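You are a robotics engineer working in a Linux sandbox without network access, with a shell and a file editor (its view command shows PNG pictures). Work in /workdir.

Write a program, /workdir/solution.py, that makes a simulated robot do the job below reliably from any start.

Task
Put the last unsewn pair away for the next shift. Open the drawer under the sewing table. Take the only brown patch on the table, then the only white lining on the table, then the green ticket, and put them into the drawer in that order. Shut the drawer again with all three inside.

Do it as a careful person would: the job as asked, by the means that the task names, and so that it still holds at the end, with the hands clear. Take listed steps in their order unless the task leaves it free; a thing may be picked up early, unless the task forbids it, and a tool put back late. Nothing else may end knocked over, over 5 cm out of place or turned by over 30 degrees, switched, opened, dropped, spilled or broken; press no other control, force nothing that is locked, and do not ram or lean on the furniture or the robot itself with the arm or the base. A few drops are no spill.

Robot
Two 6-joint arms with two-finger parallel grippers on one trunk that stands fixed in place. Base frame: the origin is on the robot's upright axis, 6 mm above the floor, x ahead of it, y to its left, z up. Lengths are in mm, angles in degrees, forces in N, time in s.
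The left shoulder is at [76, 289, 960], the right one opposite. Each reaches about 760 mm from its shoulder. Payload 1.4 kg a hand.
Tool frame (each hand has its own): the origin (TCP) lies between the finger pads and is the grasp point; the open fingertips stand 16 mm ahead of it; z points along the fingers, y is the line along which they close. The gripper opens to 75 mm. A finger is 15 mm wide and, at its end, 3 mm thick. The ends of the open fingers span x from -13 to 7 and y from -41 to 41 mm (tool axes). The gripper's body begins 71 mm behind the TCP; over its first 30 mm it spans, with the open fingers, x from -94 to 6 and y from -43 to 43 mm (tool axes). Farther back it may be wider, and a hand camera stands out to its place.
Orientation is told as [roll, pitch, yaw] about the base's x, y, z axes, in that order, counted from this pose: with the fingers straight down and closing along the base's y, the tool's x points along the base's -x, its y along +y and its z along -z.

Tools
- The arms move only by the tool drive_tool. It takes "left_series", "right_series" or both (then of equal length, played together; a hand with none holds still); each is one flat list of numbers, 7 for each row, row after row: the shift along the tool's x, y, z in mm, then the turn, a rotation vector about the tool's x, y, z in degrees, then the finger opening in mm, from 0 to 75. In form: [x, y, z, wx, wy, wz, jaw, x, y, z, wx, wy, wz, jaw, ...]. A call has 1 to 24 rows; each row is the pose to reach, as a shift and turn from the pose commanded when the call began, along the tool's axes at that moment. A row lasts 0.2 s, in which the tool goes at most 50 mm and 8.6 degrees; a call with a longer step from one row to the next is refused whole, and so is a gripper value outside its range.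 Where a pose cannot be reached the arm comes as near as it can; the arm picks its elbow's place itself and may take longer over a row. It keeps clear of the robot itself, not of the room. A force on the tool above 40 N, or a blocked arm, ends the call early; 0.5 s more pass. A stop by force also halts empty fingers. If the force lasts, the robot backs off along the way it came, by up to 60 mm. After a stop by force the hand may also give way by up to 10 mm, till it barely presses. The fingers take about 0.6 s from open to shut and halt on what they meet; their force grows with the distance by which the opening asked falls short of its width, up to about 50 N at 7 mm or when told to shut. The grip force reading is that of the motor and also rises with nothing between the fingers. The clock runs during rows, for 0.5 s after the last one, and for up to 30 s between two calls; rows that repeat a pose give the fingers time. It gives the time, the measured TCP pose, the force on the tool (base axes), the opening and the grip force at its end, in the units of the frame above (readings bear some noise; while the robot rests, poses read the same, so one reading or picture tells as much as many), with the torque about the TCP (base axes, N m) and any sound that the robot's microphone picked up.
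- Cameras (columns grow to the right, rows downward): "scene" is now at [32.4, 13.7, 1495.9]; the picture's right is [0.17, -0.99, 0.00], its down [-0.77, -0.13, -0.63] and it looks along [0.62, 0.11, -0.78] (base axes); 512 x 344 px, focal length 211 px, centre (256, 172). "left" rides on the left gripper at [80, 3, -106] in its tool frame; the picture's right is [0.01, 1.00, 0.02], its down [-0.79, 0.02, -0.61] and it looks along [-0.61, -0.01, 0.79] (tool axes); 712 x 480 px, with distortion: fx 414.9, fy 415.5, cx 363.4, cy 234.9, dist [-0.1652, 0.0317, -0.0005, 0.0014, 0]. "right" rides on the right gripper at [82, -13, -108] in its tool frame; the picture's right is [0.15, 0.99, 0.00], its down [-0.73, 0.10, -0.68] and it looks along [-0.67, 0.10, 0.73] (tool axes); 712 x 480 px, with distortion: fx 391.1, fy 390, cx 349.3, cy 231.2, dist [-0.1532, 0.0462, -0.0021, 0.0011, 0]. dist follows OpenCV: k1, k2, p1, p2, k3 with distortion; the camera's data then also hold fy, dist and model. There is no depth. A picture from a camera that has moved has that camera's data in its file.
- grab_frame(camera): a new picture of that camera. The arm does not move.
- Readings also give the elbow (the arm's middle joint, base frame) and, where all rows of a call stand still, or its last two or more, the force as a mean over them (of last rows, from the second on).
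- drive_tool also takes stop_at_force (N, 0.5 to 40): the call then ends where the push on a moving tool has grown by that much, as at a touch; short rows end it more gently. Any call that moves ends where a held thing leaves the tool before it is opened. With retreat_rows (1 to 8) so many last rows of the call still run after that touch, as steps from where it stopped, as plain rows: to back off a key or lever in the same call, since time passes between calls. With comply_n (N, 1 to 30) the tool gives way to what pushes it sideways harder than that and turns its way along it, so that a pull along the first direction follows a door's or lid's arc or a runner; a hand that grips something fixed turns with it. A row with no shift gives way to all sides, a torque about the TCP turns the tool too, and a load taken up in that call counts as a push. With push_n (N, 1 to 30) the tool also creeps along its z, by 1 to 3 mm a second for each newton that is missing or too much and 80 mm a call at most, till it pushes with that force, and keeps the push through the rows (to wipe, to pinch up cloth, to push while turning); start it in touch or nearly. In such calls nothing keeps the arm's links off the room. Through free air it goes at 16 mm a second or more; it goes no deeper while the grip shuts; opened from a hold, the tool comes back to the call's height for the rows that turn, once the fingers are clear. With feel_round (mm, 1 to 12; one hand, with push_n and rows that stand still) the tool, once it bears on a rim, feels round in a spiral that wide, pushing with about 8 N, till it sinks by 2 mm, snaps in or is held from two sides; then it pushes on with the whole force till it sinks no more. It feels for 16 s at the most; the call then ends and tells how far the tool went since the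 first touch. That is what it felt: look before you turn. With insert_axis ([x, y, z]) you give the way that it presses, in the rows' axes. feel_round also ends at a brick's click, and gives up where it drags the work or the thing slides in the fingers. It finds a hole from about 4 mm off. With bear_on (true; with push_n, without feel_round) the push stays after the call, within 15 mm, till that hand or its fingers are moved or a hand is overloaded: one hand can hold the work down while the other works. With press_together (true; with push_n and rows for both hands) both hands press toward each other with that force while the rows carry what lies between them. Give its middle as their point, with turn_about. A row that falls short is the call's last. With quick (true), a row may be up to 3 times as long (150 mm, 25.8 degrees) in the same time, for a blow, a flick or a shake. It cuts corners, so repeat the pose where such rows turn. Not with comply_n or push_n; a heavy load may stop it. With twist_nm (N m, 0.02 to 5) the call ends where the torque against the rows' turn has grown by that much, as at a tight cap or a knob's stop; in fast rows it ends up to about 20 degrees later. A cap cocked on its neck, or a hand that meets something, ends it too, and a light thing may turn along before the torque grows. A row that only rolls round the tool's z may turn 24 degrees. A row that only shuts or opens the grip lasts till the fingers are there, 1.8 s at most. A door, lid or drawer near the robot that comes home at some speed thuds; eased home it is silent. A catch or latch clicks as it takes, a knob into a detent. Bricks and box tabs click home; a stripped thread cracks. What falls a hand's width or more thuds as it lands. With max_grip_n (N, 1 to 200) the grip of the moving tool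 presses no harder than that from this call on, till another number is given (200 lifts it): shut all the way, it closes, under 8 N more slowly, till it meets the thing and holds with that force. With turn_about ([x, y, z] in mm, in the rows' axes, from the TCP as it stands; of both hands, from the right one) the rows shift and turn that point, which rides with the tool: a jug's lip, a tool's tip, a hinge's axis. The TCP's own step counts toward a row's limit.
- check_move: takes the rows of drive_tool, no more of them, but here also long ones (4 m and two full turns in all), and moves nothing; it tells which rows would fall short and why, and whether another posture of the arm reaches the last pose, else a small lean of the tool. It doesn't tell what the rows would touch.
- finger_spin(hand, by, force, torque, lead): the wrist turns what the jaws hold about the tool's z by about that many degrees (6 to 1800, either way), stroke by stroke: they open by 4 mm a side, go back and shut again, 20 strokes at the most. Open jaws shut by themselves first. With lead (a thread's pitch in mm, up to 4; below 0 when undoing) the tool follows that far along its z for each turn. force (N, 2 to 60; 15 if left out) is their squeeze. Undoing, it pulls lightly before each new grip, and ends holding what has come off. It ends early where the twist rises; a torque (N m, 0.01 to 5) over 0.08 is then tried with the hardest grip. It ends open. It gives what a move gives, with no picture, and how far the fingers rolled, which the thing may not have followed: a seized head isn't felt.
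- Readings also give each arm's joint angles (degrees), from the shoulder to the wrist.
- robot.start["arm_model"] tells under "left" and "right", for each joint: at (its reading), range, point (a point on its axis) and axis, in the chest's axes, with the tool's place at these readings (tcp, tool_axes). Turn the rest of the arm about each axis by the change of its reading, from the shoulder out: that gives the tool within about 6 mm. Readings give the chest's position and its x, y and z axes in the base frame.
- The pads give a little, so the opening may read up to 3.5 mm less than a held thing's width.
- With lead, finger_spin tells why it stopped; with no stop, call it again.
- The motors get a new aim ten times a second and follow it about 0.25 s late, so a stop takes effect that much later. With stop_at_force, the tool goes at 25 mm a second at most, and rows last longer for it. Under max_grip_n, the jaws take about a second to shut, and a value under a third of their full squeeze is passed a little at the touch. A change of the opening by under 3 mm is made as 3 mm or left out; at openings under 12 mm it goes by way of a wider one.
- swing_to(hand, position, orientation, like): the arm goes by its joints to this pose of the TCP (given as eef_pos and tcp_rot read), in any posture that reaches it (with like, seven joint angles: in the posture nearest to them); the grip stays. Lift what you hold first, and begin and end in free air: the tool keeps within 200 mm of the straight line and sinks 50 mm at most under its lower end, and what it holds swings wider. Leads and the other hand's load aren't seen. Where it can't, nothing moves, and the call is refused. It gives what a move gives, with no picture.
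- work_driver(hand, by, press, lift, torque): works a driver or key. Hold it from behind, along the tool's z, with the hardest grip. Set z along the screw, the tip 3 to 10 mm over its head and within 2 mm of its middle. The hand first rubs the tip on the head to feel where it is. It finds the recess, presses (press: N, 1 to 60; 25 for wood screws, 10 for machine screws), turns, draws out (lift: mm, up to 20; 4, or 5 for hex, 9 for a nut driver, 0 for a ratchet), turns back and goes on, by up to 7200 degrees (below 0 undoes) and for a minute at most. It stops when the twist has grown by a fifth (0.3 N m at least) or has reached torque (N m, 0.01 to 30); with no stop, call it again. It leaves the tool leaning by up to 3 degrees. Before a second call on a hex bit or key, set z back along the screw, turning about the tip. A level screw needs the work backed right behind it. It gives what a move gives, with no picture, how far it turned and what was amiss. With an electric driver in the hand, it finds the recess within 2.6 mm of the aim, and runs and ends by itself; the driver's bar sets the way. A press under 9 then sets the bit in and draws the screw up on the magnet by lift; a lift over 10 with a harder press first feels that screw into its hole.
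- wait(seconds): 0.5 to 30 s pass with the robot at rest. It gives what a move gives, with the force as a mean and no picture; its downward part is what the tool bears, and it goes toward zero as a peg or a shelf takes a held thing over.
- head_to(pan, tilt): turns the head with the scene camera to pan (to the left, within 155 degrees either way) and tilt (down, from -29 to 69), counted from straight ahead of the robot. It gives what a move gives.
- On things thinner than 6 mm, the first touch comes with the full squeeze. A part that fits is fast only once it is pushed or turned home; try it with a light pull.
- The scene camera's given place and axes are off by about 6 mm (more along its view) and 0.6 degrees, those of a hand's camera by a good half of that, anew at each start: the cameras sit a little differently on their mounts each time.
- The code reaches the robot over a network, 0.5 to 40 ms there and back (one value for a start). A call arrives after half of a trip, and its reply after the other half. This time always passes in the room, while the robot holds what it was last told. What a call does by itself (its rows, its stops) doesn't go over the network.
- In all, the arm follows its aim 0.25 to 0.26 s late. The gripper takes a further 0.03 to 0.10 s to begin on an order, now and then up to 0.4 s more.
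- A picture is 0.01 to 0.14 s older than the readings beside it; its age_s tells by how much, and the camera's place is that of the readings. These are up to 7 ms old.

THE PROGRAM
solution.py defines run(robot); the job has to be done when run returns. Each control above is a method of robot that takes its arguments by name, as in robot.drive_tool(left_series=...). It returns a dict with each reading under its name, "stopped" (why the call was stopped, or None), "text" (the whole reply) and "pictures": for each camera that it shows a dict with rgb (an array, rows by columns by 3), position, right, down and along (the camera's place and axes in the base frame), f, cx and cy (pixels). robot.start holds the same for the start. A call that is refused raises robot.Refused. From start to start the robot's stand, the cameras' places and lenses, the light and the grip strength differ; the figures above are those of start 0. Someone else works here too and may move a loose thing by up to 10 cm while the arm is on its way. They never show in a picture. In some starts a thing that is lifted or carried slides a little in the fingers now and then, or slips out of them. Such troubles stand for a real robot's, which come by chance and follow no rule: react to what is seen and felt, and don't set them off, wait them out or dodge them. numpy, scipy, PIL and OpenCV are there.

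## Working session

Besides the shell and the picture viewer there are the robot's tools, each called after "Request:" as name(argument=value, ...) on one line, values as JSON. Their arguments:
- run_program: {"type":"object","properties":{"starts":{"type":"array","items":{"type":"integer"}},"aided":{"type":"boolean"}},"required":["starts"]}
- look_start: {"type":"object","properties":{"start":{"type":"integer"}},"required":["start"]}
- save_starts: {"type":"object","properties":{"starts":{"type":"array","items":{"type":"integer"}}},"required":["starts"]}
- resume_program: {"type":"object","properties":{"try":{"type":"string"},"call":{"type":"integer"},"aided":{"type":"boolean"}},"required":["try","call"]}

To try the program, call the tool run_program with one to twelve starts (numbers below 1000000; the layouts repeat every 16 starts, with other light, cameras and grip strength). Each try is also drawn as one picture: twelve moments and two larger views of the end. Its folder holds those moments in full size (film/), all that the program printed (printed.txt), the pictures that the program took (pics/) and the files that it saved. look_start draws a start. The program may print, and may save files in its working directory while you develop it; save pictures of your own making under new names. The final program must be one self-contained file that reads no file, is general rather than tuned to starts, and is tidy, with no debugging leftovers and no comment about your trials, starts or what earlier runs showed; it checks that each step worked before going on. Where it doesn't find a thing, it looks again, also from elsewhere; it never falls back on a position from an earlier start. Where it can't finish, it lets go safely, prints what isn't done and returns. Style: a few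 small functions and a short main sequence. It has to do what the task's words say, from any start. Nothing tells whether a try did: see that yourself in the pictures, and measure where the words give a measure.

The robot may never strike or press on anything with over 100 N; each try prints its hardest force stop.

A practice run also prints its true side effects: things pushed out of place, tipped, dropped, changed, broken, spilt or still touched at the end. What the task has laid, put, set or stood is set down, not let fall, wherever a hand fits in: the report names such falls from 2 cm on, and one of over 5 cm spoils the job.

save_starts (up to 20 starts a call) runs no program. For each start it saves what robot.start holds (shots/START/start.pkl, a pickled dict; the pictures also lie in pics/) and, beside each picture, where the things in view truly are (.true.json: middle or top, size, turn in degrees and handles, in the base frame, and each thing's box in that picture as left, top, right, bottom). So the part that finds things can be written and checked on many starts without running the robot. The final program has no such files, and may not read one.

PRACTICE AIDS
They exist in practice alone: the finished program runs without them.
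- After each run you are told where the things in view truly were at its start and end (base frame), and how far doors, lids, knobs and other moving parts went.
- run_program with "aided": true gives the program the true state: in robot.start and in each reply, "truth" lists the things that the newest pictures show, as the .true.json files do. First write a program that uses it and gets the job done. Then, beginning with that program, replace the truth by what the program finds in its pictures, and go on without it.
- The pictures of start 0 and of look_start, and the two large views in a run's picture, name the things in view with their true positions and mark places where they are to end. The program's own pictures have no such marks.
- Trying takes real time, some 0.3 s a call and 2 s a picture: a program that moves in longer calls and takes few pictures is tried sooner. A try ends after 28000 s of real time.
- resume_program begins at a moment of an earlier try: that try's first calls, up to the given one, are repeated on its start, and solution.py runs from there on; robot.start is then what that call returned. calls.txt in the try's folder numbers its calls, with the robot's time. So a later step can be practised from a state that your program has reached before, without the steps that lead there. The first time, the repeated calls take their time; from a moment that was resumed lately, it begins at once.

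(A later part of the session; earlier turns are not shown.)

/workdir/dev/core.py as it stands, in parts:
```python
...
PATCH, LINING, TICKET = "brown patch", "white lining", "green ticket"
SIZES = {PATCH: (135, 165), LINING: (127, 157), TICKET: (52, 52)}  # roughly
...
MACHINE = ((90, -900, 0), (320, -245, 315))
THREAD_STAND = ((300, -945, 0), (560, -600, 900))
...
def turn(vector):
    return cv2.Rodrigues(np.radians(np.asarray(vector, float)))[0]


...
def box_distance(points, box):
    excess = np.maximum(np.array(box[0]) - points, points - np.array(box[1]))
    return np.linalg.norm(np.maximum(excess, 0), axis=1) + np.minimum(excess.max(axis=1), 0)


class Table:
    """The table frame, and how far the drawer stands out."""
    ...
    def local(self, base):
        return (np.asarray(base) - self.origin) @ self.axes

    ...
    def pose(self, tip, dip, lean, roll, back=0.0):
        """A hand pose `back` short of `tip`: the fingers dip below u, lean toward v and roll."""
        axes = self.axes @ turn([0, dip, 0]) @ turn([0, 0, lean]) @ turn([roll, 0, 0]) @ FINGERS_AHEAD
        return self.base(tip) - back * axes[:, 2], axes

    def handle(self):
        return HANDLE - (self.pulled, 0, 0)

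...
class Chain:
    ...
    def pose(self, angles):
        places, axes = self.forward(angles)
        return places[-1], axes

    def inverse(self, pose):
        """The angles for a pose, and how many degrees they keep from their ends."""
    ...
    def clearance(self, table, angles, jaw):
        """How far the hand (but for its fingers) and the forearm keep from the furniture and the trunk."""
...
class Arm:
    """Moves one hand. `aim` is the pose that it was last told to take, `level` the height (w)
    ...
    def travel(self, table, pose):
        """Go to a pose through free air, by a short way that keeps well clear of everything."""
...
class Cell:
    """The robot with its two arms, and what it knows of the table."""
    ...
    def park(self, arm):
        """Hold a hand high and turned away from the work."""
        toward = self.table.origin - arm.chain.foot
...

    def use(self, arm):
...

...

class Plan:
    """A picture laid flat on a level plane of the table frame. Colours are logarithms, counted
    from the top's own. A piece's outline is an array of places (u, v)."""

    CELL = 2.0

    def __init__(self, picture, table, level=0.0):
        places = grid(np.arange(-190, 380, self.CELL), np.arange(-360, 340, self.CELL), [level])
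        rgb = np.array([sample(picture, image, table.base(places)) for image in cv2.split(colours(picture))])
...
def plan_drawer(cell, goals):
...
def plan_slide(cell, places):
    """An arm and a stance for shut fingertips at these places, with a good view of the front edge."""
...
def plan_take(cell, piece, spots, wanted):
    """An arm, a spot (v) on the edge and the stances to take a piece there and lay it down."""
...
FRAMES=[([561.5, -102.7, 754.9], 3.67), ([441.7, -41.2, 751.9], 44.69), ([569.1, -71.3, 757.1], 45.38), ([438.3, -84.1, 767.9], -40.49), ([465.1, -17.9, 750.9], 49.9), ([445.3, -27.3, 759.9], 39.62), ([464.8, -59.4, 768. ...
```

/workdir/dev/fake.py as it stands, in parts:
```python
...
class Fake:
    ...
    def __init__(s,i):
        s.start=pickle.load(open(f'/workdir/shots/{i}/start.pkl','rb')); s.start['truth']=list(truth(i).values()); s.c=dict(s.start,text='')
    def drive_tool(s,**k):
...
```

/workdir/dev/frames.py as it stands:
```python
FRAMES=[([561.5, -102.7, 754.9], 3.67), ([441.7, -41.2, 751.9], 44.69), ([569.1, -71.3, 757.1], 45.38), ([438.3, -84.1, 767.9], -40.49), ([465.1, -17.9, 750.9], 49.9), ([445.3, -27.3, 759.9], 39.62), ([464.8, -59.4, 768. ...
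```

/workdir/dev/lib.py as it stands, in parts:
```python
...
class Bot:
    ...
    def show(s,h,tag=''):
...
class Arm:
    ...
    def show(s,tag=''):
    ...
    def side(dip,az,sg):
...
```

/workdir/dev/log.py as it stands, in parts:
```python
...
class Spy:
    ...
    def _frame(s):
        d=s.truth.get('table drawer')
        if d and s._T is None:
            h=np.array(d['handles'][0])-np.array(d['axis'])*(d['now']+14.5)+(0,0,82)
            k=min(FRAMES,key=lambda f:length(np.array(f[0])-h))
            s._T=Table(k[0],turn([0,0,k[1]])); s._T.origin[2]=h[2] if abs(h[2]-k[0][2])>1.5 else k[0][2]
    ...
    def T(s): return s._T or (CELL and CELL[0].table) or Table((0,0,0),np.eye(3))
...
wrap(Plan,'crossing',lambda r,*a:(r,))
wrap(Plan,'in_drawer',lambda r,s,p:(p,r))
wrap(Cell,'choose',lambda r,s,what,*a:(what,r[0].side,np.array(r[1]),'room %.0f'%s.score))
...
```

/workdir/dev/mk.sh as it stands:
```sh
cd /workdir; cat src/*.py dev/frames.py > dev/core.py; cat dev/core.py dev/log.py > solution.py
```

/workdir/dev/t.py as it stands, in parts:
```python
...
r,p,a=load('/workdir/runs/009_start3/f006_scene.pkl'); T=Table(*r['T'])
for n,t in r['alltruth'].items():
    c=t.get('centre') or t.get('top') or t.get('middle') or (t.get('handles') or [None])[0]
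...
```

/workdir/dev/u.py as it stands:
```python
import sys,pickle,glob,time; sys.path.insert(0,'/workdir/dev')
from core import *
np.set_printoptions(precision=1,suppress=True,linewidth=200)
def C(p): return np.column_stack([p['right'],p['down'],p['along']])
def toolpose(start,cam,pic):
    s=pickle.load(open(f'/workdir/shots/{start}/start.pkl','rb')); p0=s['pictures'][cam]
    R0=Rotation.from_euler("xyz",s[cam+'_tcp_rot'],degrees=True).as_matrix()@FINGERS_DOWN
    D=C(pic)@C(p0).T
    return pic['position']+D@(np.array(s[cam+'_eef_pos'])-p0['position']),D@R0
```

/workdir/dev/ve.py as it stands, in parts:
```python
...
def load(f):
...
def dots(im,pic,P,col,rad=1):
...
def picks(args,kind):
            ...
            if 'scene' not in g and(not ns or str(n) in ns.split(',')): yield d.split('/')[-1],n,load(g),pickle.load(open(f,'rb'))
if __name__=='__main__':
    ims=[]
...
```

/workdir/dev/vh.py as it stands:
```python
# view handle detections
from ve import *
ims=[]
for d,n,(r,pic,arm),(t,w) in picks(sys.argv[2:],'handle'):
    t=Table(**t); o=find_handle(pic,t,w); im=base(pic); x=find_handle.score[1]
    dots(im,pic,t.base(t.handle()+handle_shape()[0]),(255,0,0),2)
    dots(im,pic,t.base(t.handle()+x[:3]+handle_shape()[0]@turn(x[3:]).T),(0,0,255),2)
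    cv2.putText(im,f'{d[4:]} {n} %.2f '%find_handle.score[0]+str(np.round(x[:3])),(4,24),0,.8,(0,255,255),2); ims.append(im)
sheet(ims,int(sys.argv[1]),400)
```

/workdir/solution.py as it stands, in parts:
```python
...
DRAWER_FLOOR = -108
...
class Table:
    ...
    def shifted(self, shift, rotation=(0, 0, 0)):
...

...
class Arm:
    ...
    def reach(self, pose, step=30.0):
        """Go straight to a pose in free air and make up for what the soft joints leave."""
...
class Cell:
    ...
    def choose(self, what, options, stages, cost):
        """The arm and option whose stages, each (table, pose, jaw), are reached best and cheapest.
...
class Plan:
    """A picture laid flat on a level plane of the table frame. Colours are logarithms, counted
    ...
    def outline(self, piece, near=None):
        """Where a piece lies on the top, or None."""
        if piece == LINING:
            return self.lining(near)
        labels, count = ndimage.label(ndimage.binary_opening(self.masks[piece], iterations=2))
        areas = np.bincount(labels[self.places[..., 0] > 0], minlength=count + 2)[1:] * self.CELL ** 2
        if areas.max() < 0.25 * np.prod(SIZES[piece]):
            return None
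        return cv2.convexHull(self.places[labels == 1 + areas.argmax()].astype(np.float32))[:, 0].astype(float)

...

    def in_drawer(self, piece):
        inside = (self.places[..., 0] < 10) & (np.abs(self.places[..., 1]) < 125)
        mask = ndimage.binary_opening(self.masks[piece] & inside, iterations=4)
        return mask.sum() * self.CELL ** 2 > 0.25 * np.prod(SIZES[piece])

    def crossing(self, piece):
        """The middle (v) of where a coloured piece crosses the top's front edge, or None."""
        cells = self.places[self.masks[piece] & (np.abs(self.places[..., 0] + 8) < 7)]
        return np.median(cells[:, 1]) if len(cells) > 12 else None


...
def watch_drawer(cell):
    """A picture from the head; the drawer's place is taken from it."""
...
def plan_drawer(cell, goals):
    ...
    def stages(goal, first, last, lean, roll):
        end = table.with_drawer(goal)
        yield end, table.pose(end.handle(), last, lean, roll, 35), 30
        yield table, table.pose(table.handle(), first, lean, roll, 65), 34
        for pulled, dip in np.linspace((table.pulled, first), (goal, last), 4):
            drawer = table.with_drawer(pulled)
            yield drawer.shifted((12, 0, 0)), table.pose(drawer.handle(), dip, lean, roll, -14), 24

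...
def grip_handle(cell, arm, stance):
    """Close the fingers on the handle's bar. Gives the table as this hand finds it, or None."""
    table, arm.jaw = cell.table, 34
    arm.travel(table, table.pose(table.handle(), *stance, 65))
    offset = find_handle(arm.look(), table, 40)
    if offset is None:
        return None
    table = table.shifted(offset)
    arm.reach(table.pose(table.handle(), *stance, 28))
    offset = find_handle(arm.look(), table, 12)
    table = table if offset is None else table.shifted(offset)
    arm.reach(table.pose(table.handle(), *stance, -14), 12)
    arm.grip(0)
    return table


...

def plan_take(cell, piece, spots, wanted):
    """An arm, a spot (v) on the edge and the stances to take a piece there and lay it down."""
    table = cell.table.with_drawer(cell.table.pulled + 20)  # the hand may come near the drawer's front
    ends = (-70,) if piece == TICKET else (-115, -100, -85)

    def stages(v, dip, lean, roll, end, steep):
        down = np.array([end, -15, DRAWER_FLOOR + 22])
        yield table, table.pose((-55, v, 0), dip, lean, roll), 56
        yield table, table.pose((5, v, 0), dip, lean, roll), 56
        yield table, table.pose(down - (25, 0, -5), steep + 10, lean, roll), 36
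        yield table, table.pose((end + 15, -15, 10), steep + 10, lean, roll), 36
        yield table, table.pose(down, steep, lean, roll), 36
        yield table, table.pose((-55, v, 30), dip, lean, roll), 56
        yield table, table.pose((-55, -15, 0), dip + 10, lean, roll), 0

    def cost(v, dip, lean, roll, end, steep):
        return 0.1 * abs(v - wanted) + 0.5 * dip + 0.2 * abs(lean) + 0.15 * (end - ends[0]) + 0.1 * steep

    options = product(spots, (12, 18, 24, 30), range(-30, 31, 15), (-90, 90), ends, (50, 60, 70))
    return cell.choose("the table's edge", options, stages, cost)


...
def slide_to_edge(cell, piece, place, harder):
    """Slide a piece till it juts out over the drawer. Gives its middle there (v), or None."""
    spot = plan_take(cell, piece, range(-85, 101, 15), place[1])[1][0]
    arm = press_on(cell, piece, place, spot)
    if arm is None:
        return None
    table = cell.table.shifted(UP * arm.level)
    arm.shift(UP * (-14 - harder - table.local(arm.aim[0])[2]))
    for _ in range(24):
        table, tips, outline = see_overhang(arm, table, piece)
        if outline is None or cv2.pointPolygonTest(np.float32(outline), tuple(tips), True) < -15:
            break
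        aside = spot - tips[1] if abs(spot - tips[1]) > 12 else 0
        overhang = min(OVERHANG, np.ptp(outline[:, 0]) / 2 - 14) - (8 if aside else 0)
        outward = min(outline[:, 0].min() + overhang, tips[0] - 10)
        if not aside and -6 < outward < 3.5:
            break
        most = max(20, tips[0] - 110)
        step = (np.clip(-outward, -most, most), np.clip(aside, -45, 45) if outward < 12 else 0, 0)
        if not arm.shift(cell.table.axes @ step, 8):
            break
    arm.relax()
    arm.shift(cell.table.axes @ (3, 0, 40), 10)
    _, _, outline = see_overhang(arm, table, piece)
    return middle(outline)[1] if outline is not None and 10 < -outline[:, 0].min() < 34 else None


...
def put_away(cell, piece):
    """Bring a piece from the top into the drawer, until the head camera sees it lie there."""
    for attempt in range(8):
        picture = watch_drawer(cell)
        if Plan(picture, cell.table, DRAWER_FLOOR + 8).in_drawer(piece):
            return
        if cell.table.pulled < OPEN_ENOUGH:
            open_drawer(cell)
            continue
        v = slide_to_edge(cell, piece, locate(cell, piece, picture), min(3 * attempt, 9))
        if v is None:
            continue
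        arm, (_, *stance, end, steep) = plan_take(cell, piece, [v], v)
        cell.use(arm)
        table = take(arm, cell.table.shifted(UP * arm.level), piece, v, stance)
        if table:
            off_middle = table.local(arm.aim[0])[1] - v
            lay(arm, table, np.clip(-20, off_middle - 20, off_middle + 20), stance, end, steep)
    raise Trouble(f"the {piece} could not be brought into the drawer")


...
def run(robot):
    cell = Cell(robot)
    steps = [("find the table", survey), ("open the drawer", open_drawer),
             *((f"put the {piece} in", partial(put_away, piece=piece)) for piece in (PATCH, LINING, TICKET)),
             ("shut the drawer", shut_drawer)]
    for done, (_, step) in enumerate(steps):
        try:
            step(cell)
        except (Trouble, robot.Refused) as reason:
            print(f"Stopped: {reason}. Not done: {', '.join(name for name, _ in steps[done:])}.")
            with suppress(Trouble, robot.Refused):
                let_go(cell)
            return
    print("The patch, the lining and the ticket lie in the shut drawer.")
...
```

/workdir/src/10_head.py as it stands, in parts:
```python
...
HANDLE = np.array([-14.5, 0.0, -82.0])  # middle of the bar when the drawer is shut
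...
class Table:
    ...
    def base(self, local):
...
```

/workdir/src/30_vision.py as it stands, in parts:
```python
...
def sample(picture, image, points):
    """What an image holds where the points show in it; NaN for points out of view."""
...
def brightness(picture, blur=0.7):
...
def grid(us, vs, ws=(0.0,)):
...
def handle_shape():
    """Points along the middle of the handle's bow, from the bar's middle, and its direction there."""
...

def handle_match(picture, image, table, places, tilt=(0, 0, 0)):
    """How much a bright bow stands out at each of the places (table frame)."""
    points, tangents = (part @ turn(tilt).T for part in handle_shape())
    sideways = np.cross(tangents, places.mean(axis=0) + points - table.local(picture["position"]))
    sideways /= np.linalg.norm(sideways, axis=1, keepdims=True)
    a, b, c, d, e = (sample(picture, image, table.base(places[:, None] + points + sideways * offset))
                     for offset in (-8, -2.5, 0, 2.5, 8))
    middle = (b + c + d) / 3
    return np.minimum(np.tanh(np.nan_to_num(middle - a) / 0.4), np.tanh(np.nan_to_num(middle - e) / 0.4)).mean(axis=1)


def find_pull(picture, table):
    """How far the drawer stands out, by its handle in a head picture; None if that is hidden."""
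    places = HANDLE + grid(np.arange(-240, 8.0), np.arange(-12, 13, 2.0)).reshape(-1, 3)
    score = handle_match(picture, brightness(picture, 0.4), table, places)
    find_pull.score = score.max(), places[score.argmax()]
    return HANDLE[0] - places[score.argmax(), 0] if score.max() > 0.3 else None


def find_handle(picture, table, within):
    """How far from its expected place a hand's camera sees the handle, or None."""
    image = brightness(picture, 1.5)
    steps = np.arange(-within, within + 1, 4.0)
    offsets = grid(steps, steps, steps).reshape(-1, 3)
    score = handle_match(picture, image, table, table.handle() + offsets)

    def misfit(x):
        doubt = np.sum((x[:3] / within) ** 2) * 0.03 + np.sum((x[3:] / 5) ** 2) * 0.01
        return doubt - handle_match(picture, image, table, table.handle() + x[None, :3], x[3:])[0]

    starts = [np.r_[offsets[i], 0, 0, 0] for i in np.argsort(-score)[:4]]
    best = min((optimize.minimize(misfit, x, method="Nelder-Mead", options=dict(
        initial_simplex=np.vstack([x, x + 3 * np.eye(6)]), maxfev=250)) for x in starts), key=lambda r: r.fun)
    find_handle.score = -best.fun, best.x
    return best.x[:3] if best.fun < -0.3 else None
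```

```bash
cd /workdir && cat > dev/plan.py <<'E'
# offline check of the planner and the ways on all layouts
from u import *
import core, multiprocessing as mp
class R:
    def __init__(s,i): s.start=pickle.load(open(f'/workdir/shots/{i}/start.pkl','rb'))
def one(i):
    c=Cell(R(i)); c.table=T=Table(FRAMES[i][0],turn([0,0,FRAMES[i][1]]),10); t=time.time(); out=[]; ways=[]
    class M(Table):
        def distance(s,p): return np.minimum(box_distance(s.local(p),MACHINE),box_distance(s.local(p),THREAD_STAND))
    def follow(s,poses,**k):
        m=M(T.origin,T.axes); qs=[s.chain.inverse(p)[0] for p in poses]
        g=min(s.chain.clearance(T,q,s.jaw) for q in qs); P=core.PLATE; core.PLATE=((0,0,-9),(1,1,-8))
        h=min(min(s.chain.clearance(m,q,s.jaw) for q in qs),m.distance(np.array([p[0] for p in poses])).min()); core.PLATE=P
        ways.append(f'{len(poses)}:{g:.0f}/{h:.0f}'); s.aim=poses[-1]; return True
    Arm.follow=follow
    def say(n,r): out.append(f"{n} {r[0].side[0]}{list(map(int,r[1]))}<{c.score:.0f}>".replace(', ',',')); c.use(r[0]); return r
    try:
        for a in c.arms: c.park(a)
        a,(g,f,l,le,ro)=say('open',plan_drawer(c,(215,200,185))); a.jaw=34; a.travel(T,T.pose(T.handle(),f,le,ro,65)); T.pulled=g; a.aim=T.pose(T.handle(),l,le,ro,36)
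        for p,pl in((PATCH,(70,-120)),(LINING,(76,170)),(TICKET,(129,31))):
            c.use(None); c.tried=[]; spot=plan_take(c,p,range(-85,101,15),pl[1])[1][0]; c.tried=[]
            a,st=say(p[6:],plan_slide(c,[(*e,h) for e in(pl,(SIZES[p][0]/2-15,spot)) for h in(0,65)]))
            a.jaw=0; a.travel(T,T.pose((*pl,65),*st)); a.aim=T.pose((SIZES[p][0]/2-15,spot,35),*st)
            a,(v,d,le,ro,e,sp)=say('take',plan_take(c,p,[spot],spot)); a.jaw=56; a.travel(T,T.pose((-55,v,30),d,le,ro)); a.jaw=36; a.aim=T.pose((e+15,-15,10),sp+10,le,ro)
        c.use(None); a,(g,f,l,le,ro)=say('shut',plan_drawer(c,(0,))); a.jaw=34; a.travel(T,T.pose(T.handle(),f,le,ro,65)); T.pulled=g; a.aim=T.pose(T.handle(),l,le,ro,36); c.use(None)
    except Trouble as e: out.append('TROUBLE '+str(e))
    return ' '.join([str(i),'%.0fs'%(time.time()-t),*out,'\n    ',*ways])
if __name__=='__main__':
    for l in mp.Pool(4).imap(one,list(map(int,sys.argv[1:])) or range(16)): print(l)
E
nproc; OMP_NUM_THREADS=1 python3 dev/plan.py
```

```text
2
0 11s open r[215,42,70,0,-90]<30> patch r[65,0,50]<30> take r[-85,24,0,-90,-115,70]<28> lining l[65,-15,-50]<30> take r[95,18,0,90,-115,70]<28> ticket r[45,15,50]<30> take r[35,18,0,-90,-70,50]<30> shut r[0,70,42,0,-90]<30> 
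     18:140/479 16:173/173 29:86/123 25:46/201 27:46/46 28:58/86 25:111/124 27:108/373 28:113/313 32:54/70 24:112/141 29:96/154 25:55/199 28:122/129 25:33/216 35:71/245
1 12s open r[215,42,35,30,90]<30> patch r[65,0,35]<30> take r[-85,24,0,90,-115,70]<28> lining r[75,0,35]<30> take r[5,30,0,90,-115,70]<28> ticket l[75,-15,35]<30> take r[5,30,0,90,-70,50]<30> shut r[0,80,42,15,90]<20> 
     13:205/425 17:166/243 24:69/181 32:33/354 27:46/46 15:57/81 21:112/201 31:63/331 15:33/153 21:112/201 24:123/222 27:112/206 25:33/217 23:100/201 19:21/310 26:62/178
2 11s open r[215,42,50,0,90]<30> patch r[45,-15,-50]<30> take r[-85,18,-15,90,-115,70]<30> lining l[75,-15,-35]<30> take r[65,18,0,90,-115,70]<28> ticket l[75,-30,-35]<30> take r[35,18,0,90,-70,50]<30> shut r[0,50,42,0,90]<30> 
     16:172/485 16:165/388 27:95/244 22:62/404 29:96/126 25:58/152 25:130/238 22:113/387 28:103/300 29:64/222 25:129/220 27:101/273 29:89/293 28:64/220 26:122/215 20:49/421 29:71/217
3 11s open l[215,42,80,-30,90]<28> patch r[75,0,35]<30> take r[-10,18,0,-90,-115,70]<28> lining l[55,15,50]<30> take l[80,24,0,-90,-115,70]<28> ticket r[75,0,35]<30> take r[5,18,0,-90,-70,50]<30> shut l[0,80,42,-30,90]<28> 
     17:171/347 22:122/85 27:76/318 27:34/387 27:43/43 23:32/120 29:81/85 28:103/301 28:58/219 24:94/239 28:77/77 23:42/144 29:78/85 25:40/401 32:59/292
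4 12s open r[215,42,35,15,90]<30> patch r[65,-15,-35]<30> take r[-70,18,0,90,-115,70]<29> lining l[75,0,35]<30> take r[65,30,0,90,-115,70]<29> ticket l[75,-15,35]<30> take r[20,24,0,90,-70,50]<30> shut r[0,70,42,15,90]<29> 
     13:174/406 16:164/288 25:86/211 23:41/386 30:72/72 29:54/133 22:124/211 19:74/332 24:113/234 27:31/196 22:124/211 24:123/222 27:112/219 26:52/206 24:111/202 19:37/344 27:62/191
5 13s open r[200,42,80,15,-90]<28> patch r[65,0,35]<30> take r[-85,24,0,90,-100,70]<28> lining r[65,0,35]<30> take l[20,24,-15,90,-100,70]<30> ticket l[75,-15,35]<30> take l[20,24,-15,90,-70,70]<30> shut r[0,80,42,15,-90]<25> 
     14:201/395 17:176/228 27:28/188 31:31/304 27:46/46 15:57/81 22:110/180 31:64/331 28:123/188 30:34/231 31:94/233 24:123/222 17:37/213 30:114/214 26:25/275 28:49/161
6 12s open r[215,42,60,30,90]<26> patch r[65,0,-35]<30> take r[-70,18,0,90,-115,70]<28> lining r[75,0,35]<28> take r[5,24,0,90,-115,70]<28> ticket l[75,-15,35]<30> take r[5,24,0,90,-70,50]<30> shut r[0,60,35,30,90]<25> 
     14:178/425 16:204/318 24:69/181 20:39/331 28:63/63 27:54/120 21:123/210 32:90/332 19:45/152 21:123/210 25:123/222 29:128/205 25:45/201 23:121/208 18:35/345 26:52/170
7 11s open r[215,42,50,0,90]<30> patch r[45,-15,-50]<30> take r[-70,12,-15,90,-115,70]<30> lining r[65,0,-35]<30> take r[95,18,0,90,-115,70]<29> ticket l[55,-30,-35]<30> take r[35,12,0,90,-70,50]<30> shut r[0,50,42,0,90]<30> 
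     16:192/553 17:175/351 27:95/260 21:86/404 29:96/125 26:57/162 25:132/243 33:119/356 27:64/263 25:132/224 29:96/274 31:101/289 28:58/233 26:122/215 20:75/423 29:75/233
8 19s open l[185,42,80,0,90]<19> patch r[75,0,35]<30> take r[-85,30,-15,-90,-85,70]<22> lining l[75,0,-35]<30> take r[95,24,-15,-90,-85,70]<21> ticket r[65,15,50]<30> take r[35,30,-15,-90,-70,70]<30> shut r[0,80,42,0,-90]<19> 
     16:170/420 14:169/169 30:24/253 28:22/288 25:43/43 23:32/80 25:42/42 24:121/352 26:112/312 35:38/254 25:42/42 28:108/139 24:49/185 28:67/67 25:19/75 35:49/246
9 12s open r[215,42,35,30,90]<30> patch r[65,0,35]<30> take r[-85,24,0,90,-115,70]<28> lining r[75,0,35]<30> take r[-10,30,0,90,-115,70]<28> ticket r[65,0,35]<30> take r[-10,30,0,90,-70,50]<30> shut r[0,70,42,30,90]<17> 
     14:165/379 16:164/245 23:69/181 31:30/359 26:46/46 15:57/82 21:97/202 31:43/331 15:36/139 21:97/202 30:119/193 14:36/171 23:86/202 18:28/323 25:46/158
10 10s open r[215,42,80,15,-90]<29> patch r[65,0,35]<30> take r[-85,18,0,-90,-115,70]<28> lining l[65,0,-35]<30> take l[80,12,0,90,-115,70]<28> ticket r[45,15,50]<30> take r[35,12,0,-90,-70,50]<30> shut r[0,80,42,15,-90]<29> 
     16:165/439 16:162/194 29:62/65 27:56/131 27:48/48 27:33/87 27:59/59 26:119/358 28:33/240 30:107/224 29:96/145 26:40/200 29:69/69 26:51/146 35:74/206
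11 12s open r[215,42,35,30,90]<28> patch r[75,0,-35]<30> take r[-85,24,0,90,-115,70]<28> lining r[75,0,35]<30> take r[-55,24,0,90,-115,70]<28> ticket r[65,0,35]<30> take r[-55,24,0,90,-70,50]<30> shut r[0,70,42,30,90]<13> 
     14:167/400 16:167/227 23:69/175 37:26/359 26:45/45 28:57/97 20:92/200 30:47/331 19:42/101 20:92/200 29:119/193 15:42/132 22:94/189 18:13/323 25:46/157
12 12s open l[215,42,70,0,90]<30> patch l[75,0,35]<30> take l[-85,24,-15,90,-115,70]<30> lining l[75,15,15]<30> take l[50,18,-15,90,-115,70]<30> ticket l[75,0,35]<30> take l[35,18,-15,90,-70,70]<30> shut l[0,70,42,0,90]<30> 
     15:169/297 18:124/461 25:95/132 32:101/106 24:43/43 16:66/79 25:91/167 15:45/297 19:33/169 25:91/167 17:120/193 18:47/198 24:92/172 32:101/109 25:71/153
13 10s open l[215,42,70,-15,-90]<29> patch r[75,0,35]<30> take r[-70,12,15,-90,-115,70]<29> lining l[55,15,50]<30> take l[95,18,-15,90,-115,70]<29> ticket r[75,15,35]<30> take l[35,24,0,-90,-70,50]<30> shut l[0,70,42,-15,-90]<29> 
     15:199/334 25:133/89 26:86/307 21:37/401 27:31/31 32:34/71 30:103/89 29:103/295 17:54/234 26:120/265 27:36/36 30:110/89 26:70/296 25:108/238 20:32/414 28:62/284
14 14s open r[185,50,80,0,-90]<24> patch r[75,0,35]<30> take r[-70,30,-15,-90,-100,70]<14> lining r[65,15,35]<30> take r[95,24,-15,-90,-85,70]<21> ticket r[65,0,35]<30> take r[35,30,-15,-90,-70,70]<29> shut r[0,80,42,0,-90]<24> 
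     17:168/460 16:192/194 26:47/93 25:31/144 25:43/43 23:21/95 24:79/79 30:111/277 26:27/232 24:71/71 30:119/186 22:37/214 25:82/82 24:26/129 36:45/246
15 9s open r[215,42,80,-15,-90]<20> patch r[75,0,35]<30> take r[-55,30,-15,-90,-100,70]<30> lining r[65,15,35]<30> take r[95,30,0,-90,-115,70]<28> ticket r[65,0,50]<30> take r[50,18,-15,-90,-70,50]<28> shut r[0,80,42,-15,-90]<15> 
     15:189/510 15:192/205 27:58/69 25:22/130 25:42/42 23:35/110 23:72/72 30:111/278 24:36/231 23:89/89 29:116/175 28:28/226 24:85/85 25:15/113 35:62/278
```

```bash
cd /workdir && python3 - <<'E'
s=open('src/30_vision.py').read()
a=s.index('def handle_match('); b=s.index('def find_pull(')
s=s[:a]+'''def handle_profile(picture, image, table, places, offsets, tilt=(0, 0, 0)):
    """What an image holds beside the bow's middle line, for the handle at each of the places."""
    points, tangents = (part @ turn(tilt).T for part in handle_shape())
    sideways = np.cross(tangents, places.mean(axis=0) + points - table.local(picture["position"]))
    sideways /= np.linalg.norm(sideways, axis=1, keepdims=True)
    return sample(picture, image, table.base(places[:, None] + points + np.multiply.outer(offsets, sideways)[:, None]))


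def ridge(left, centre, right):
    return np.tanh(np.nan_to_num(centre - np.maximum(left, right)) / 0.4).mean(axis=-1)


'''+s[b:]
s=s.replace('''    score = handle_match(picture, brightness(picture, 0.4), table, places)
''','''    left, *centre, right = handle_profile(picture, brightness(picture, 0.4), table, places, (-8, -2.5, 0, 2.5, 8))
    score = ridge(left, np.mean(centre, axis=0), right)
''')
a=s.index('def find_handle('); b=s.index('class Plan:')
s=s[:a]+'''def find_handle(picture, table, within):
    """How far from its expected place a hand's camera sees the handle, or None.
    The bow is shiny: it counts where it is bright and where its rims show."""
    image = brightness(picture, 1.5)

    def match(offsets, tilt=np.zeros(3)):
        cut = handle_profile(picture, image, table, table.handle() + offsets, np.arange(-9, 10, 3), tilt)
        steps = np.tanh(np.abs(np.nan_to_num(np.diff(cut, axis=0))) / 0.15).mean(axis=2)
        doubt = np.sum((offsets / within) ** 2, axis=1) * 0.1 + np.sum((tilt / 5) ** 2) * 0.01
        return ridge(cut[0], cut[2:5].mean(axis=0), cut[6]) + (-1, 1, 0, 0, 1, -1) @ steps / 2 - doubt

    sight = table.handle() - table.local(picture["position"])
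    across = np.arange(-within, within + 1, 2.0)
    offsets = grid(across[::3], across, across).reshape(-1, 3) @ np.linalg.svd([sight])[2]
    starts = [np.r_[layer[match(layer).argmax()], 0, 0, 0] for layer in np.array_split(offsets, 5)]
    best = min((optimize.minimize(lambda x: -match(x[None, :3], x[3:])[0], x, method="Nelder-Mead", options=dict(
        initial_simplex=np.vstack([x, x + 3 * np.eye(6)]), maxfev=300)) for x in starts), key=lambda r: r.fun)
    find_handle.score = -best.fun, best.x
    return best.x[:3] if best.fun < -0.4 else None


'''+s[b:]
open('src/30_vision.py','w').write(s)
E
sh dev/mk.sh; cd dev; time python3 vh.py 4 009_start3 009_start0 009_start6 009_start8 008_start7
```

```text
Traceback (most recent call last):
  File "<stdin>", line 20, in <module>
ValueError: substring not found

real	0m7.518s
user	0m7.539s
sys	0m0.152s
```

View /workdir/dev/o.png

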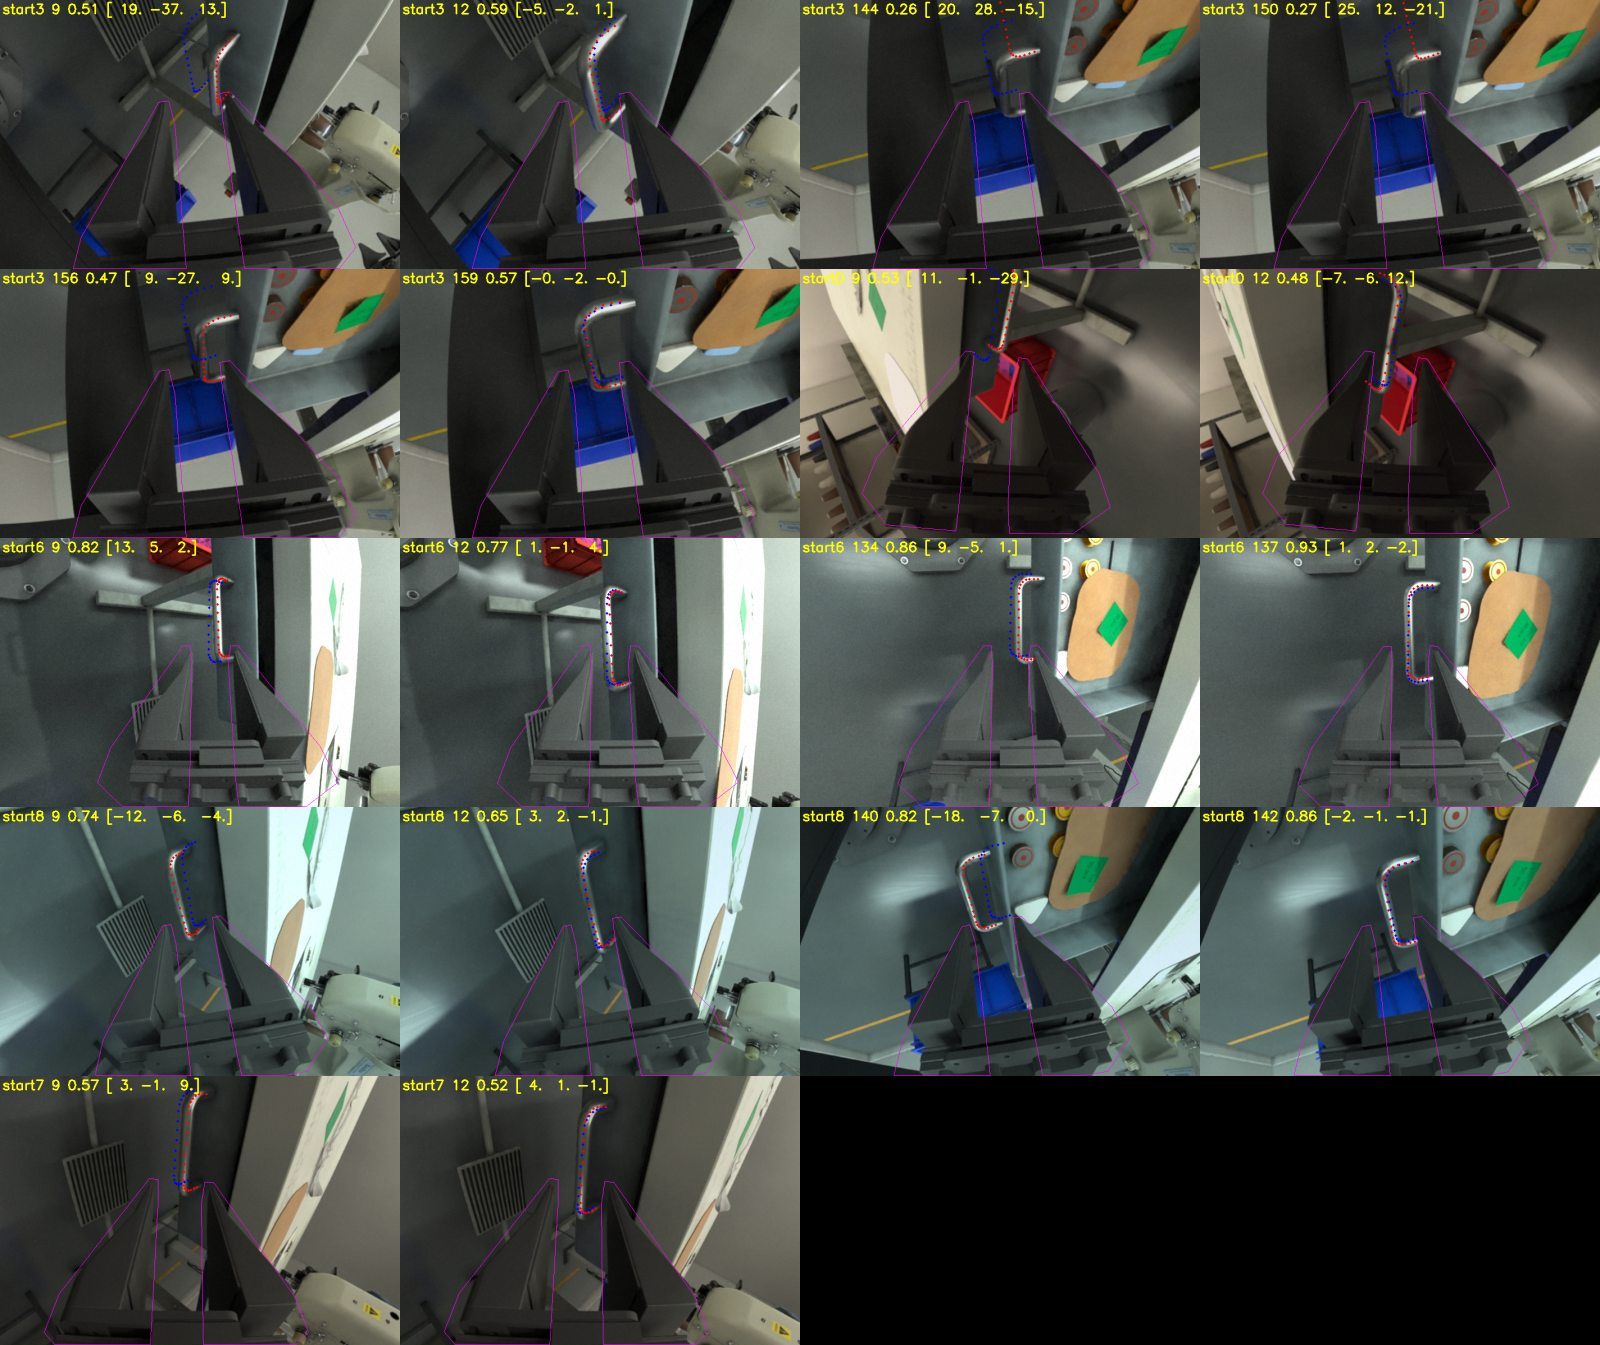

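```bash
cd /workdir && cat > dev/ed.py <<'E'
def sub(f,a,b):
    f='/workdir/src/'+f; s=open(f).read(); assert s.count(a)==1,(f,a,s.count(a)); open(f,'w').write(s.replace(a,b))
def span(f,a,b,new):
    f='/workdir/src/'+f; s=open(f).read(); i=s.index(a); j=s.index(b,i+1) if b else len(s); open(f,'w').write(s[:i]+new+s[j:])
H,A,V,P,S='10_head.py','20_arm.py','30_vision.py','35_pieces.py','40_steps.py'
E
cd dev; python3 - <<'E'
from ed import *
span(V,'def handle_match(','def find_pull(','''def handle_profile(picture, image, table, places, offsets, tilt=(0, 0, 0)):
    """What an image holds beside the bow's middle line, for the handle at each of the places."""
    points, tangents = (part @ turn(tilt).T for part in handle_shape())
    sideways = np.cross(tangents, places.mean(axis=0) + points - table.local(picture["position"]))
    sideways /= np.linalg.norm(sideways, axis=1, keepdims=True)
    return sample(picture, image, table.base(places[:, None] + points + np.multiply.outer(offsets, sideways)[:, None]))


def ridge(left, centre, right):
    return np.tanh(np.nan_to_num(centre - np.maximum(left, right)) / 0.4).mean(axis=-1)


''')
sub(V,'''    score = handle_match(picture, brightness(picture, 0.4), table, places)
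''','''    left, *centre, right = handle_profile(picture, brightness(picture, 0.4), table, places, (-8, -2.5, 0, 2.5, 8))
    score = ridge(left, np.mean(centre, axis=0), right)
''')
span(V,'def find_handle(',None,'''def find_handle(picture, table, within):
    """How far from its expected place a hand's camera sees the handle, or None.
    The bow is shiny: it counts where it is bright and where its rims show."""
    image = brightness(picture, 1.5)

    def match(offsets, tilt=np.zeros(3)):
        cut = handle_profile(picture, image, table, table.handle() + offsets, np.arange(-9, 10, 3), tilt)
        steps = np.tanh(np.abs(np.nan_to_num(np.diff(cut, axis=0))) / 0.15).mean(axis=2)
        doubt = np.sum((offsets / within) ** 2, axis=1) * 0.1 + np.sum((tilt / 5) ** 2) * 0.01
        return ridge(cut[0], cut[2:5].mean(axis=0), cut[6]) + (-1, 1, 0, 0, 1, -1) @ steps / 2 - doubt

    sight = table.handle() - table.local(picture["position"])
    across = np.arange(-within, within + 1, 2.0)
    offsets = grid(across[::3], across, across).reshape(-1, 3) @ np.linalg.svd([sight])[2]
    starts = [np.r_[layer[match(layer).argmax()], 0, 0, 0] for layer in np.array_split(offsets, 5)]
    best = min((optimize.minimize(lambda x: -match(x[None, :3], x[3:])[0], x, method="Nelder-Mead", options=dict(
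        initial_simplex=np.vstack([x, x + 3 * np.eye(6)]), maxfev=300)) for x in starts), key=lambda r: r.fun)
    find_handle.score = -best.fun, best.x
    return best.x[:3] if best.fun < -0.4 else None


''')
E
cat > vh.py <<'E'
# view handle detections
from ve import *
ims=[]
for d,n,(r,pic,arm),(t,w) in picks(sys.argv[2:],'handle'):
    t=Table(**t); o=find_handle(pic,t,w); im=base(pic); x=find_handle.score[1]
    dots(im,pic,t.base(t.handle()+handle_shape()[0]),(255,0,0),2)
    dots(im,pic,t.base(t.handle()+x[:3]+handle_shape()[0]@turn(x[3:]).T),(0,0,255),2)
    im=im[:290,250:470].copy(); e=Table(*r['T']).local(t.base(t.handle()+x[:3]))-HANDLE+(r['alltruth']['table drawer']['now'],0,0)
    for k,s in enumerate([f'{d[9:]} {n} %.2f '%find_handle.score[0],str(np.round(e).astype(int)),str(np.round(x[3:]).astype(int))]): cv2.putText(im,s,(4,245+k*20),0,.6,(0,255,255),2)
    ims.append(cv2.resize(im,None,fx=.72,fy=.72,interpolation=cv2.INTER_AREA))
cols=int(sys.argv[1])
while len(ims)%cols: ims.append(ims[0]*0)
cv2.imwrite('/workdir/dev/o.png',np.vstack([np.hstack(ims[i:i+cols]) for i in range(0,len(ims),cols)]))
E
sh mk.sh; time python3 vh.py 9 009_start3 009_start0 009_start6 009_start8 008_start7
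```

```text
real	0m11.979s
user	0m9.931s
sys	0m0.792s
```

View /workdir/dev/o.png

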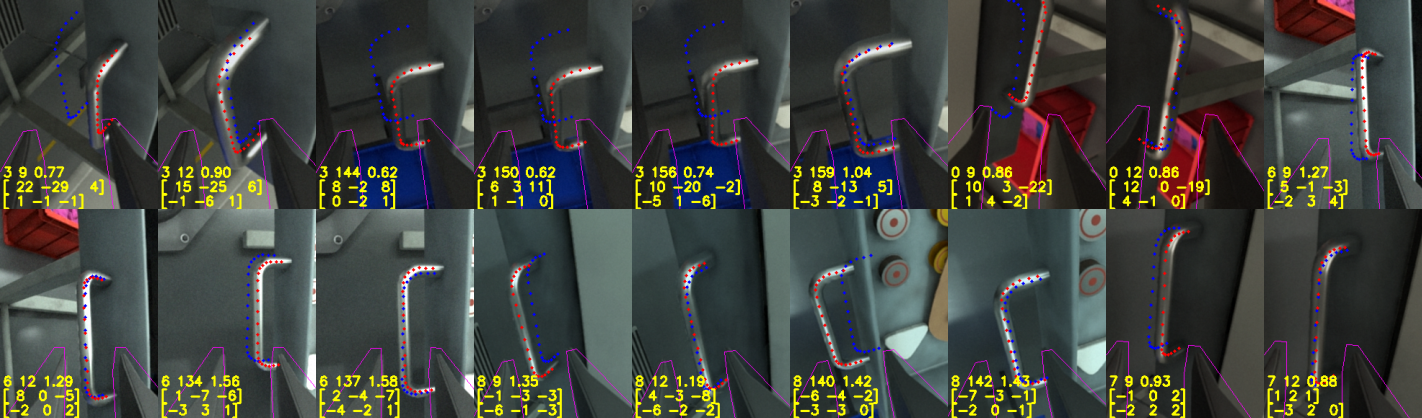

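```bash
cd /workdir && for r in 009_start0 009_start6 009_start8; do echo $r; cut -c1-165 runs/$r/log.txt | grep -v ' PIC ' | grep -A1 -E ' (take/grip|lay/grip|lay) [lr]' | grep -v -e '^--' -e park -e reach | sed 's/    TRUE [a-z ]*/   T /; s/  */ /g' ; done
```

```text
009_start0
67 86.3 take/grip r [ 3.7 -110.9 -18.8] aim [2 2 3] [ 19 -16 -90] F [1 0 0] w 1.7 50
 T [ 46.2 -100.5 1.1] top 9 1.0 [ 25 -15 0] [ -24 -131 -9] [ 64 -186 0] [126 -65 0]
69 87.4 lay r [ -17.9 -110.5 -17.6] aim [1 1 7] [ 19 -15 -91] F [ 1 0 -1] w 1.7 50
70 90.0 lay r [-48.6 -17.4 -23.8] aim [2 2 5] [ 28 -15 -90] F [ 1 -1 -4] w 1.7 50
71 92.5 lay r [-88.3 -12.7 -99.6] aim [-3 -3 -7] [ 69 -15 -90] F [-5 -3 4] w 1.7 50
74 95.0 lay/grip r [ -84.1 -14.2 -101.4] aim [-11 -4 -12] [ 67 -15 -90] F [1 1 2] w 35.6 0
 T [ -31.1 6.7 -105.9] top -92 1.0 [ -59 90 -108] [-106 -34 -93] [ -5 -77 -108] [ 46 48 -108]
76 96.6 lay r [-115.8 -15. -99.2] aim [-1 -1 -2] [ 80 -15 -90] F [-2 -2 2] w 35.6 0
77 98.5 lay r [-80.1 -17.2 -18.3] aim [4 2 8] [ 81 -16 -90] F [ 0 1 -2] w 35.6 0
009_start6
59 75.9 take/grip r [ -2.6 -99.5 12.5] aim [ 1 -4 6] [24 0 91] F [ 0 -1 -2] w 1.6 52
 T [ 46.6 -100.9 1.5] top 12 1.0 [ -2 -28 4] [ -16 -162 4] [ 96 -174 0] [109 -39 0]
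61 77.0 lay r [ -23.2 -103.4 16. ] aim [-1 0 7] [25 0 91] F [ 3 -2 -5] w 1.6 52
62 79.3 lay r [-53.4 -22.9 11.2] aim [0 0 4] [34 0 90] F [ 2 -3 -6] w 1.6 52
63 81.8 lay r [-95.4 -23.8 -68.4] aim [-3 1 -4] [69 0 91] F [-3 1 2] w 1.6 52
66 84.4 lay/grip r [-98.5 -23. -73.3] aim [-3 1 -4] [69 0 90] F [-1 0 2] w 35.6 0
 T [-61.1 -21.9 -98.5] top -72 1.0 [-111 49 -88] [-117 -86 -80] [ -10 -93 -108] [ -2 42 -108]
68 85.7 lay r [-125.9 -19.9 -72.7] aim [ 3 -3 5] [80 0 91] F [-2 -1 -2] w 35.6 0
69 87.6 lay r [-89.1 -19. 14.8] aim [ 6 -4 9] [80 1 90] F [ 0 0 -3] w 35.6 0
118 141.0 take/grip r [-1.1 12.7 18.6] aim [ 0 -2 1] [24 0 90] F [ 1 0 -1] w 1.4 52
 T [23. 7.3 1.5] top 10 1.0 [19 43 0] [-12 4 10] [ 26 -28 0] [60 12 0]
120 142.1 lay r [-23.5 13.7 18.3] aim [ 0 -3 7] [25 -1 91] F [ 2 0 -4] w 1.4 52
121 143.4 lay r [-55.2 -9.9 12.6] aim [ 2 -2 4] [34 0 91] F [1 2 0] w 1.4 52
122 145.8 lay r [-66.9 -12.3 -67.4] aim [-2 0 -4] [49 0 91] F [-1 0 -1] w 1.4 51
125 148.4 lay/grip r [-69.4 -11.3 -72.1] aim [-1 0 -3] [49 0 91] F [-2 1 2] w 36.3 0
 T [ -47.6 -15.5 -101.5] top -94 1.0 [ -51 19 -102] [-84 -20 -94] [ -43 -51 -102] [ -10 -12 -106]
127 150.0 lay r [-97.2 -9.1 -71. ] aim [ 4 -3 5] [60 1 91] F [ 1 -2 -6] w 36.3 0
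 T [ -47.6 -15.5 -101.5] top -94 1.0 [ -51 19 -102] [-84 -20 -94] [ -43 -51 -102] [ -10 -12 -106]
129 151.9 lay r [-57.2 -10. 17.6] aim [ 4 -2 7] [60 0 90] F [-1 0 -2] w 36.3 0
 T [ -47.6 -15.5 -101.5] top -94 1.0 [ -51 19 -102] [-84 -20 -94] [ -43 -51 -102] [ -10 -12 -106]
009_start8
63 93.1 take/grip l [ -2.7 -111.4 7.7] aim [-1 -1 -2] [29 0 90] F [ 2 -6 -2] w 1.8 54
 T [ 44.3 -95.3 1.9] top 17 1.0 [ 1 -19 2] [ -22 -150 12] [ 85 -173 1] [112 -40 1]
65 94.3 lay l [ -25.3 -109.9 2.6] aim [-1 -3 8] [30 0 91] F [ 6 -12 -5] w 1.8 54
66 96.8 lay l [-57.3 -18. -2.1] aim [ 2 -1 5] [40 0 91] F [ 1 -5 -2] w 1.8 54
67 99.4 lay l [-84.3 -21.7 -78.8] aim [-1 2 -6] [69 -1 90] F [-4 6 3] w 1.8 54
70 102.2 lay/grip l [-85. -20.9 -85.2] aim [-2 4 -6] [69 -1 90] F [-1 -1 1] w 35.7 0
 T [ -39.6 -6.2 -100.1] top -75 1.0 [-81 70 -94] [-103 -62 -80] [ 2 -84 -107] [ 28 49 -107]
72 103.8 lay l [-109.2 -21.6 -76.8] aim [-1 2 -3] [79 0 90] F [-3 5 0] w 35.7 0
73 105.9 lay l [-75.6 -14.3 -0. ] aim [ 5 -5 11] [80 1 90] F [-3 4 -2] w 35.7 0
122 161.9 take/grip r [-4.5 45. 0.2] aim [-2 1 -4] [ 17 -16 -90] F [2 2 0] w 1.6 54
 T [12.9 34.3 1.9] top 9 1.0 [ 6 69 0] [-23 27 9] [19 -1 1] [49 42 0]
124 163.1 lay r [-26.7 45.3 -2.2] aim [-2 1 4] [ 18 -15 -90] F [ 3 1 -2] w 1.6 54
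125 165.3 lay r [-59.7 -20.2 -9.2] aim [1 1 3] [ 28 -15 -91] F [ 2 4 -5] w 1.6 54
126 167.6 lay r [-69.9 -17.6 -88.5] aim [-4 -2 -6] [ 68 -15 -90] F [-2 -3 3] w 1.4 54
129 170.3 lay/grip r [-74. -19.8 -94.9] aim [-3 -1 -6] [ 69 -15 -90] F [-1 0 1] w 35.5 0
 T [-43.4 -31.2 -99.1] top -90 1.0 [ -57 2 -100] [-76 -46 -90] [ -29 -63 -100] [ -9 -16 -104]
131 171.9 lay r [-98.5 -19.6 -88.8] aim [ 0 0 -1] [ 80 -15 -90] F [-2 -2 0] w 35.5 0
 T [-43.4 -31.2 -99.1] top -90 1.0 [ -57 2 -100] [-76 -46 -90] [ -29 -63 -100] [ -9 -16 -104]
133 173.9 lay r [-65.3 -20.7 -4.4] aim [7 1 6] [ 81 -16 -90] F [-1 0 -1] w 35.5 0
 T [-43.4 -31.2 -99.1] top -90 1.0 [ -57 2 -100] [-76 -46 -90] [ -29 -63 -100] [ -9 -16 -104]
```

```bash
cd /workdir/dev && python3 - <<'E'
from ed import *
sub(P,"if areas.max() < 0.25 * np.prod(SIZES[piece]):","if areas.max() < 0.1 * np.prod(SIZES[piece]):")
span(P,"    def in_drawer(","    def crossing(",'''    def in_drawer(self, piece, before):
        """Whether a piece shows in the drawer. The lining is told from the floor by what it brightens."""
        mask = self.masks[piece] & (self.places[..., 0] < 10) & (np.abs(self.places[..., 1]) < 125)
        if piece == LINING:
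            mask &= self.light > before.light + 0.35
        return ndimage.binary_opening(mask, iterations=4).sum() * self.CELL ** 2 > 0.25 * np.prod(SIZES[piece])

''')
sub(S,'''    for attempt in range(8):
        picture = watch_drawer(cell)
        if Plan(picture, cell.table, DRAWER_FLOOR + 8).in_drawer(piece):
''','''    before = None
    for attempt in range(8):
        picture = watch_drawer(cell)
        drawer = Plan(picture, cell.table, DRAWER_FLOOR + 8)
        before = before or drawer
        if drawer.in_drawer(piece, before):
''')
sub(S,'''        try:
            step(cell)
''','''        cell.tried.clear()
        try:
            step(cell)
''')
sub(S,"def plan_take(cell, piece, spots, wanted):","def plan_take(cell, what, piece, spots, wanted):")
sub(S,'''cell.choose("the table's edge", options''','''cell.choose(what, options''')
sub(S,"plan_take(cell, piece, range(","plan_take(cell, \"the table's edge\", piece, range(")
sub(S,"plan_take(cell, piece, [v], v)","plan_take(cell, f\"the {piece}'s rim\", piece, [v], v)")
s=open('/workdir/src/'+S).read().replace("down - (25, 0, -5)","down + (-25, 0, 10)").replace("DRAWER_FLOOR + 22","DRAWER_FLOOR + 24"); open('/workdir/src/'+S,'w').write(s)
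sub(S,"    table, arm.jaw = cell.table, 34\n    arm.travel(table, table.pose(table.handle(), *stance, 65))\n","    table, arm.jaw = cell.table, 46\n    arm.travel(table, table.pose(table.handle(), *stance, 65))\n")
sub(S,"    table = table.shifted(offset)\n    arm.reach(table.pose(table.handle(), *stance, 28))","    table, arm.jaw = table.shifted(offset), 34\n    arm.reach(table.pose(table.handle(), *stance, 28))")
sub(S,"first, lean, roll, 65), 34","first, lean, roll, 65), 46")
E
sed -i "s/plan_take(c,p,/plan_take(c,'e',p,/g" plan.py; sed -i "s/wrap(Plan,'in_drawer',lambda r,s,p:/wrap(Plan,'in_drawer',lambda r,s,p,*a:/" log.py; sh mk.sh; python3 -c "import ast;ast.parse(open('/workdir/solution.py').read())"
```

```text
(no output)
```

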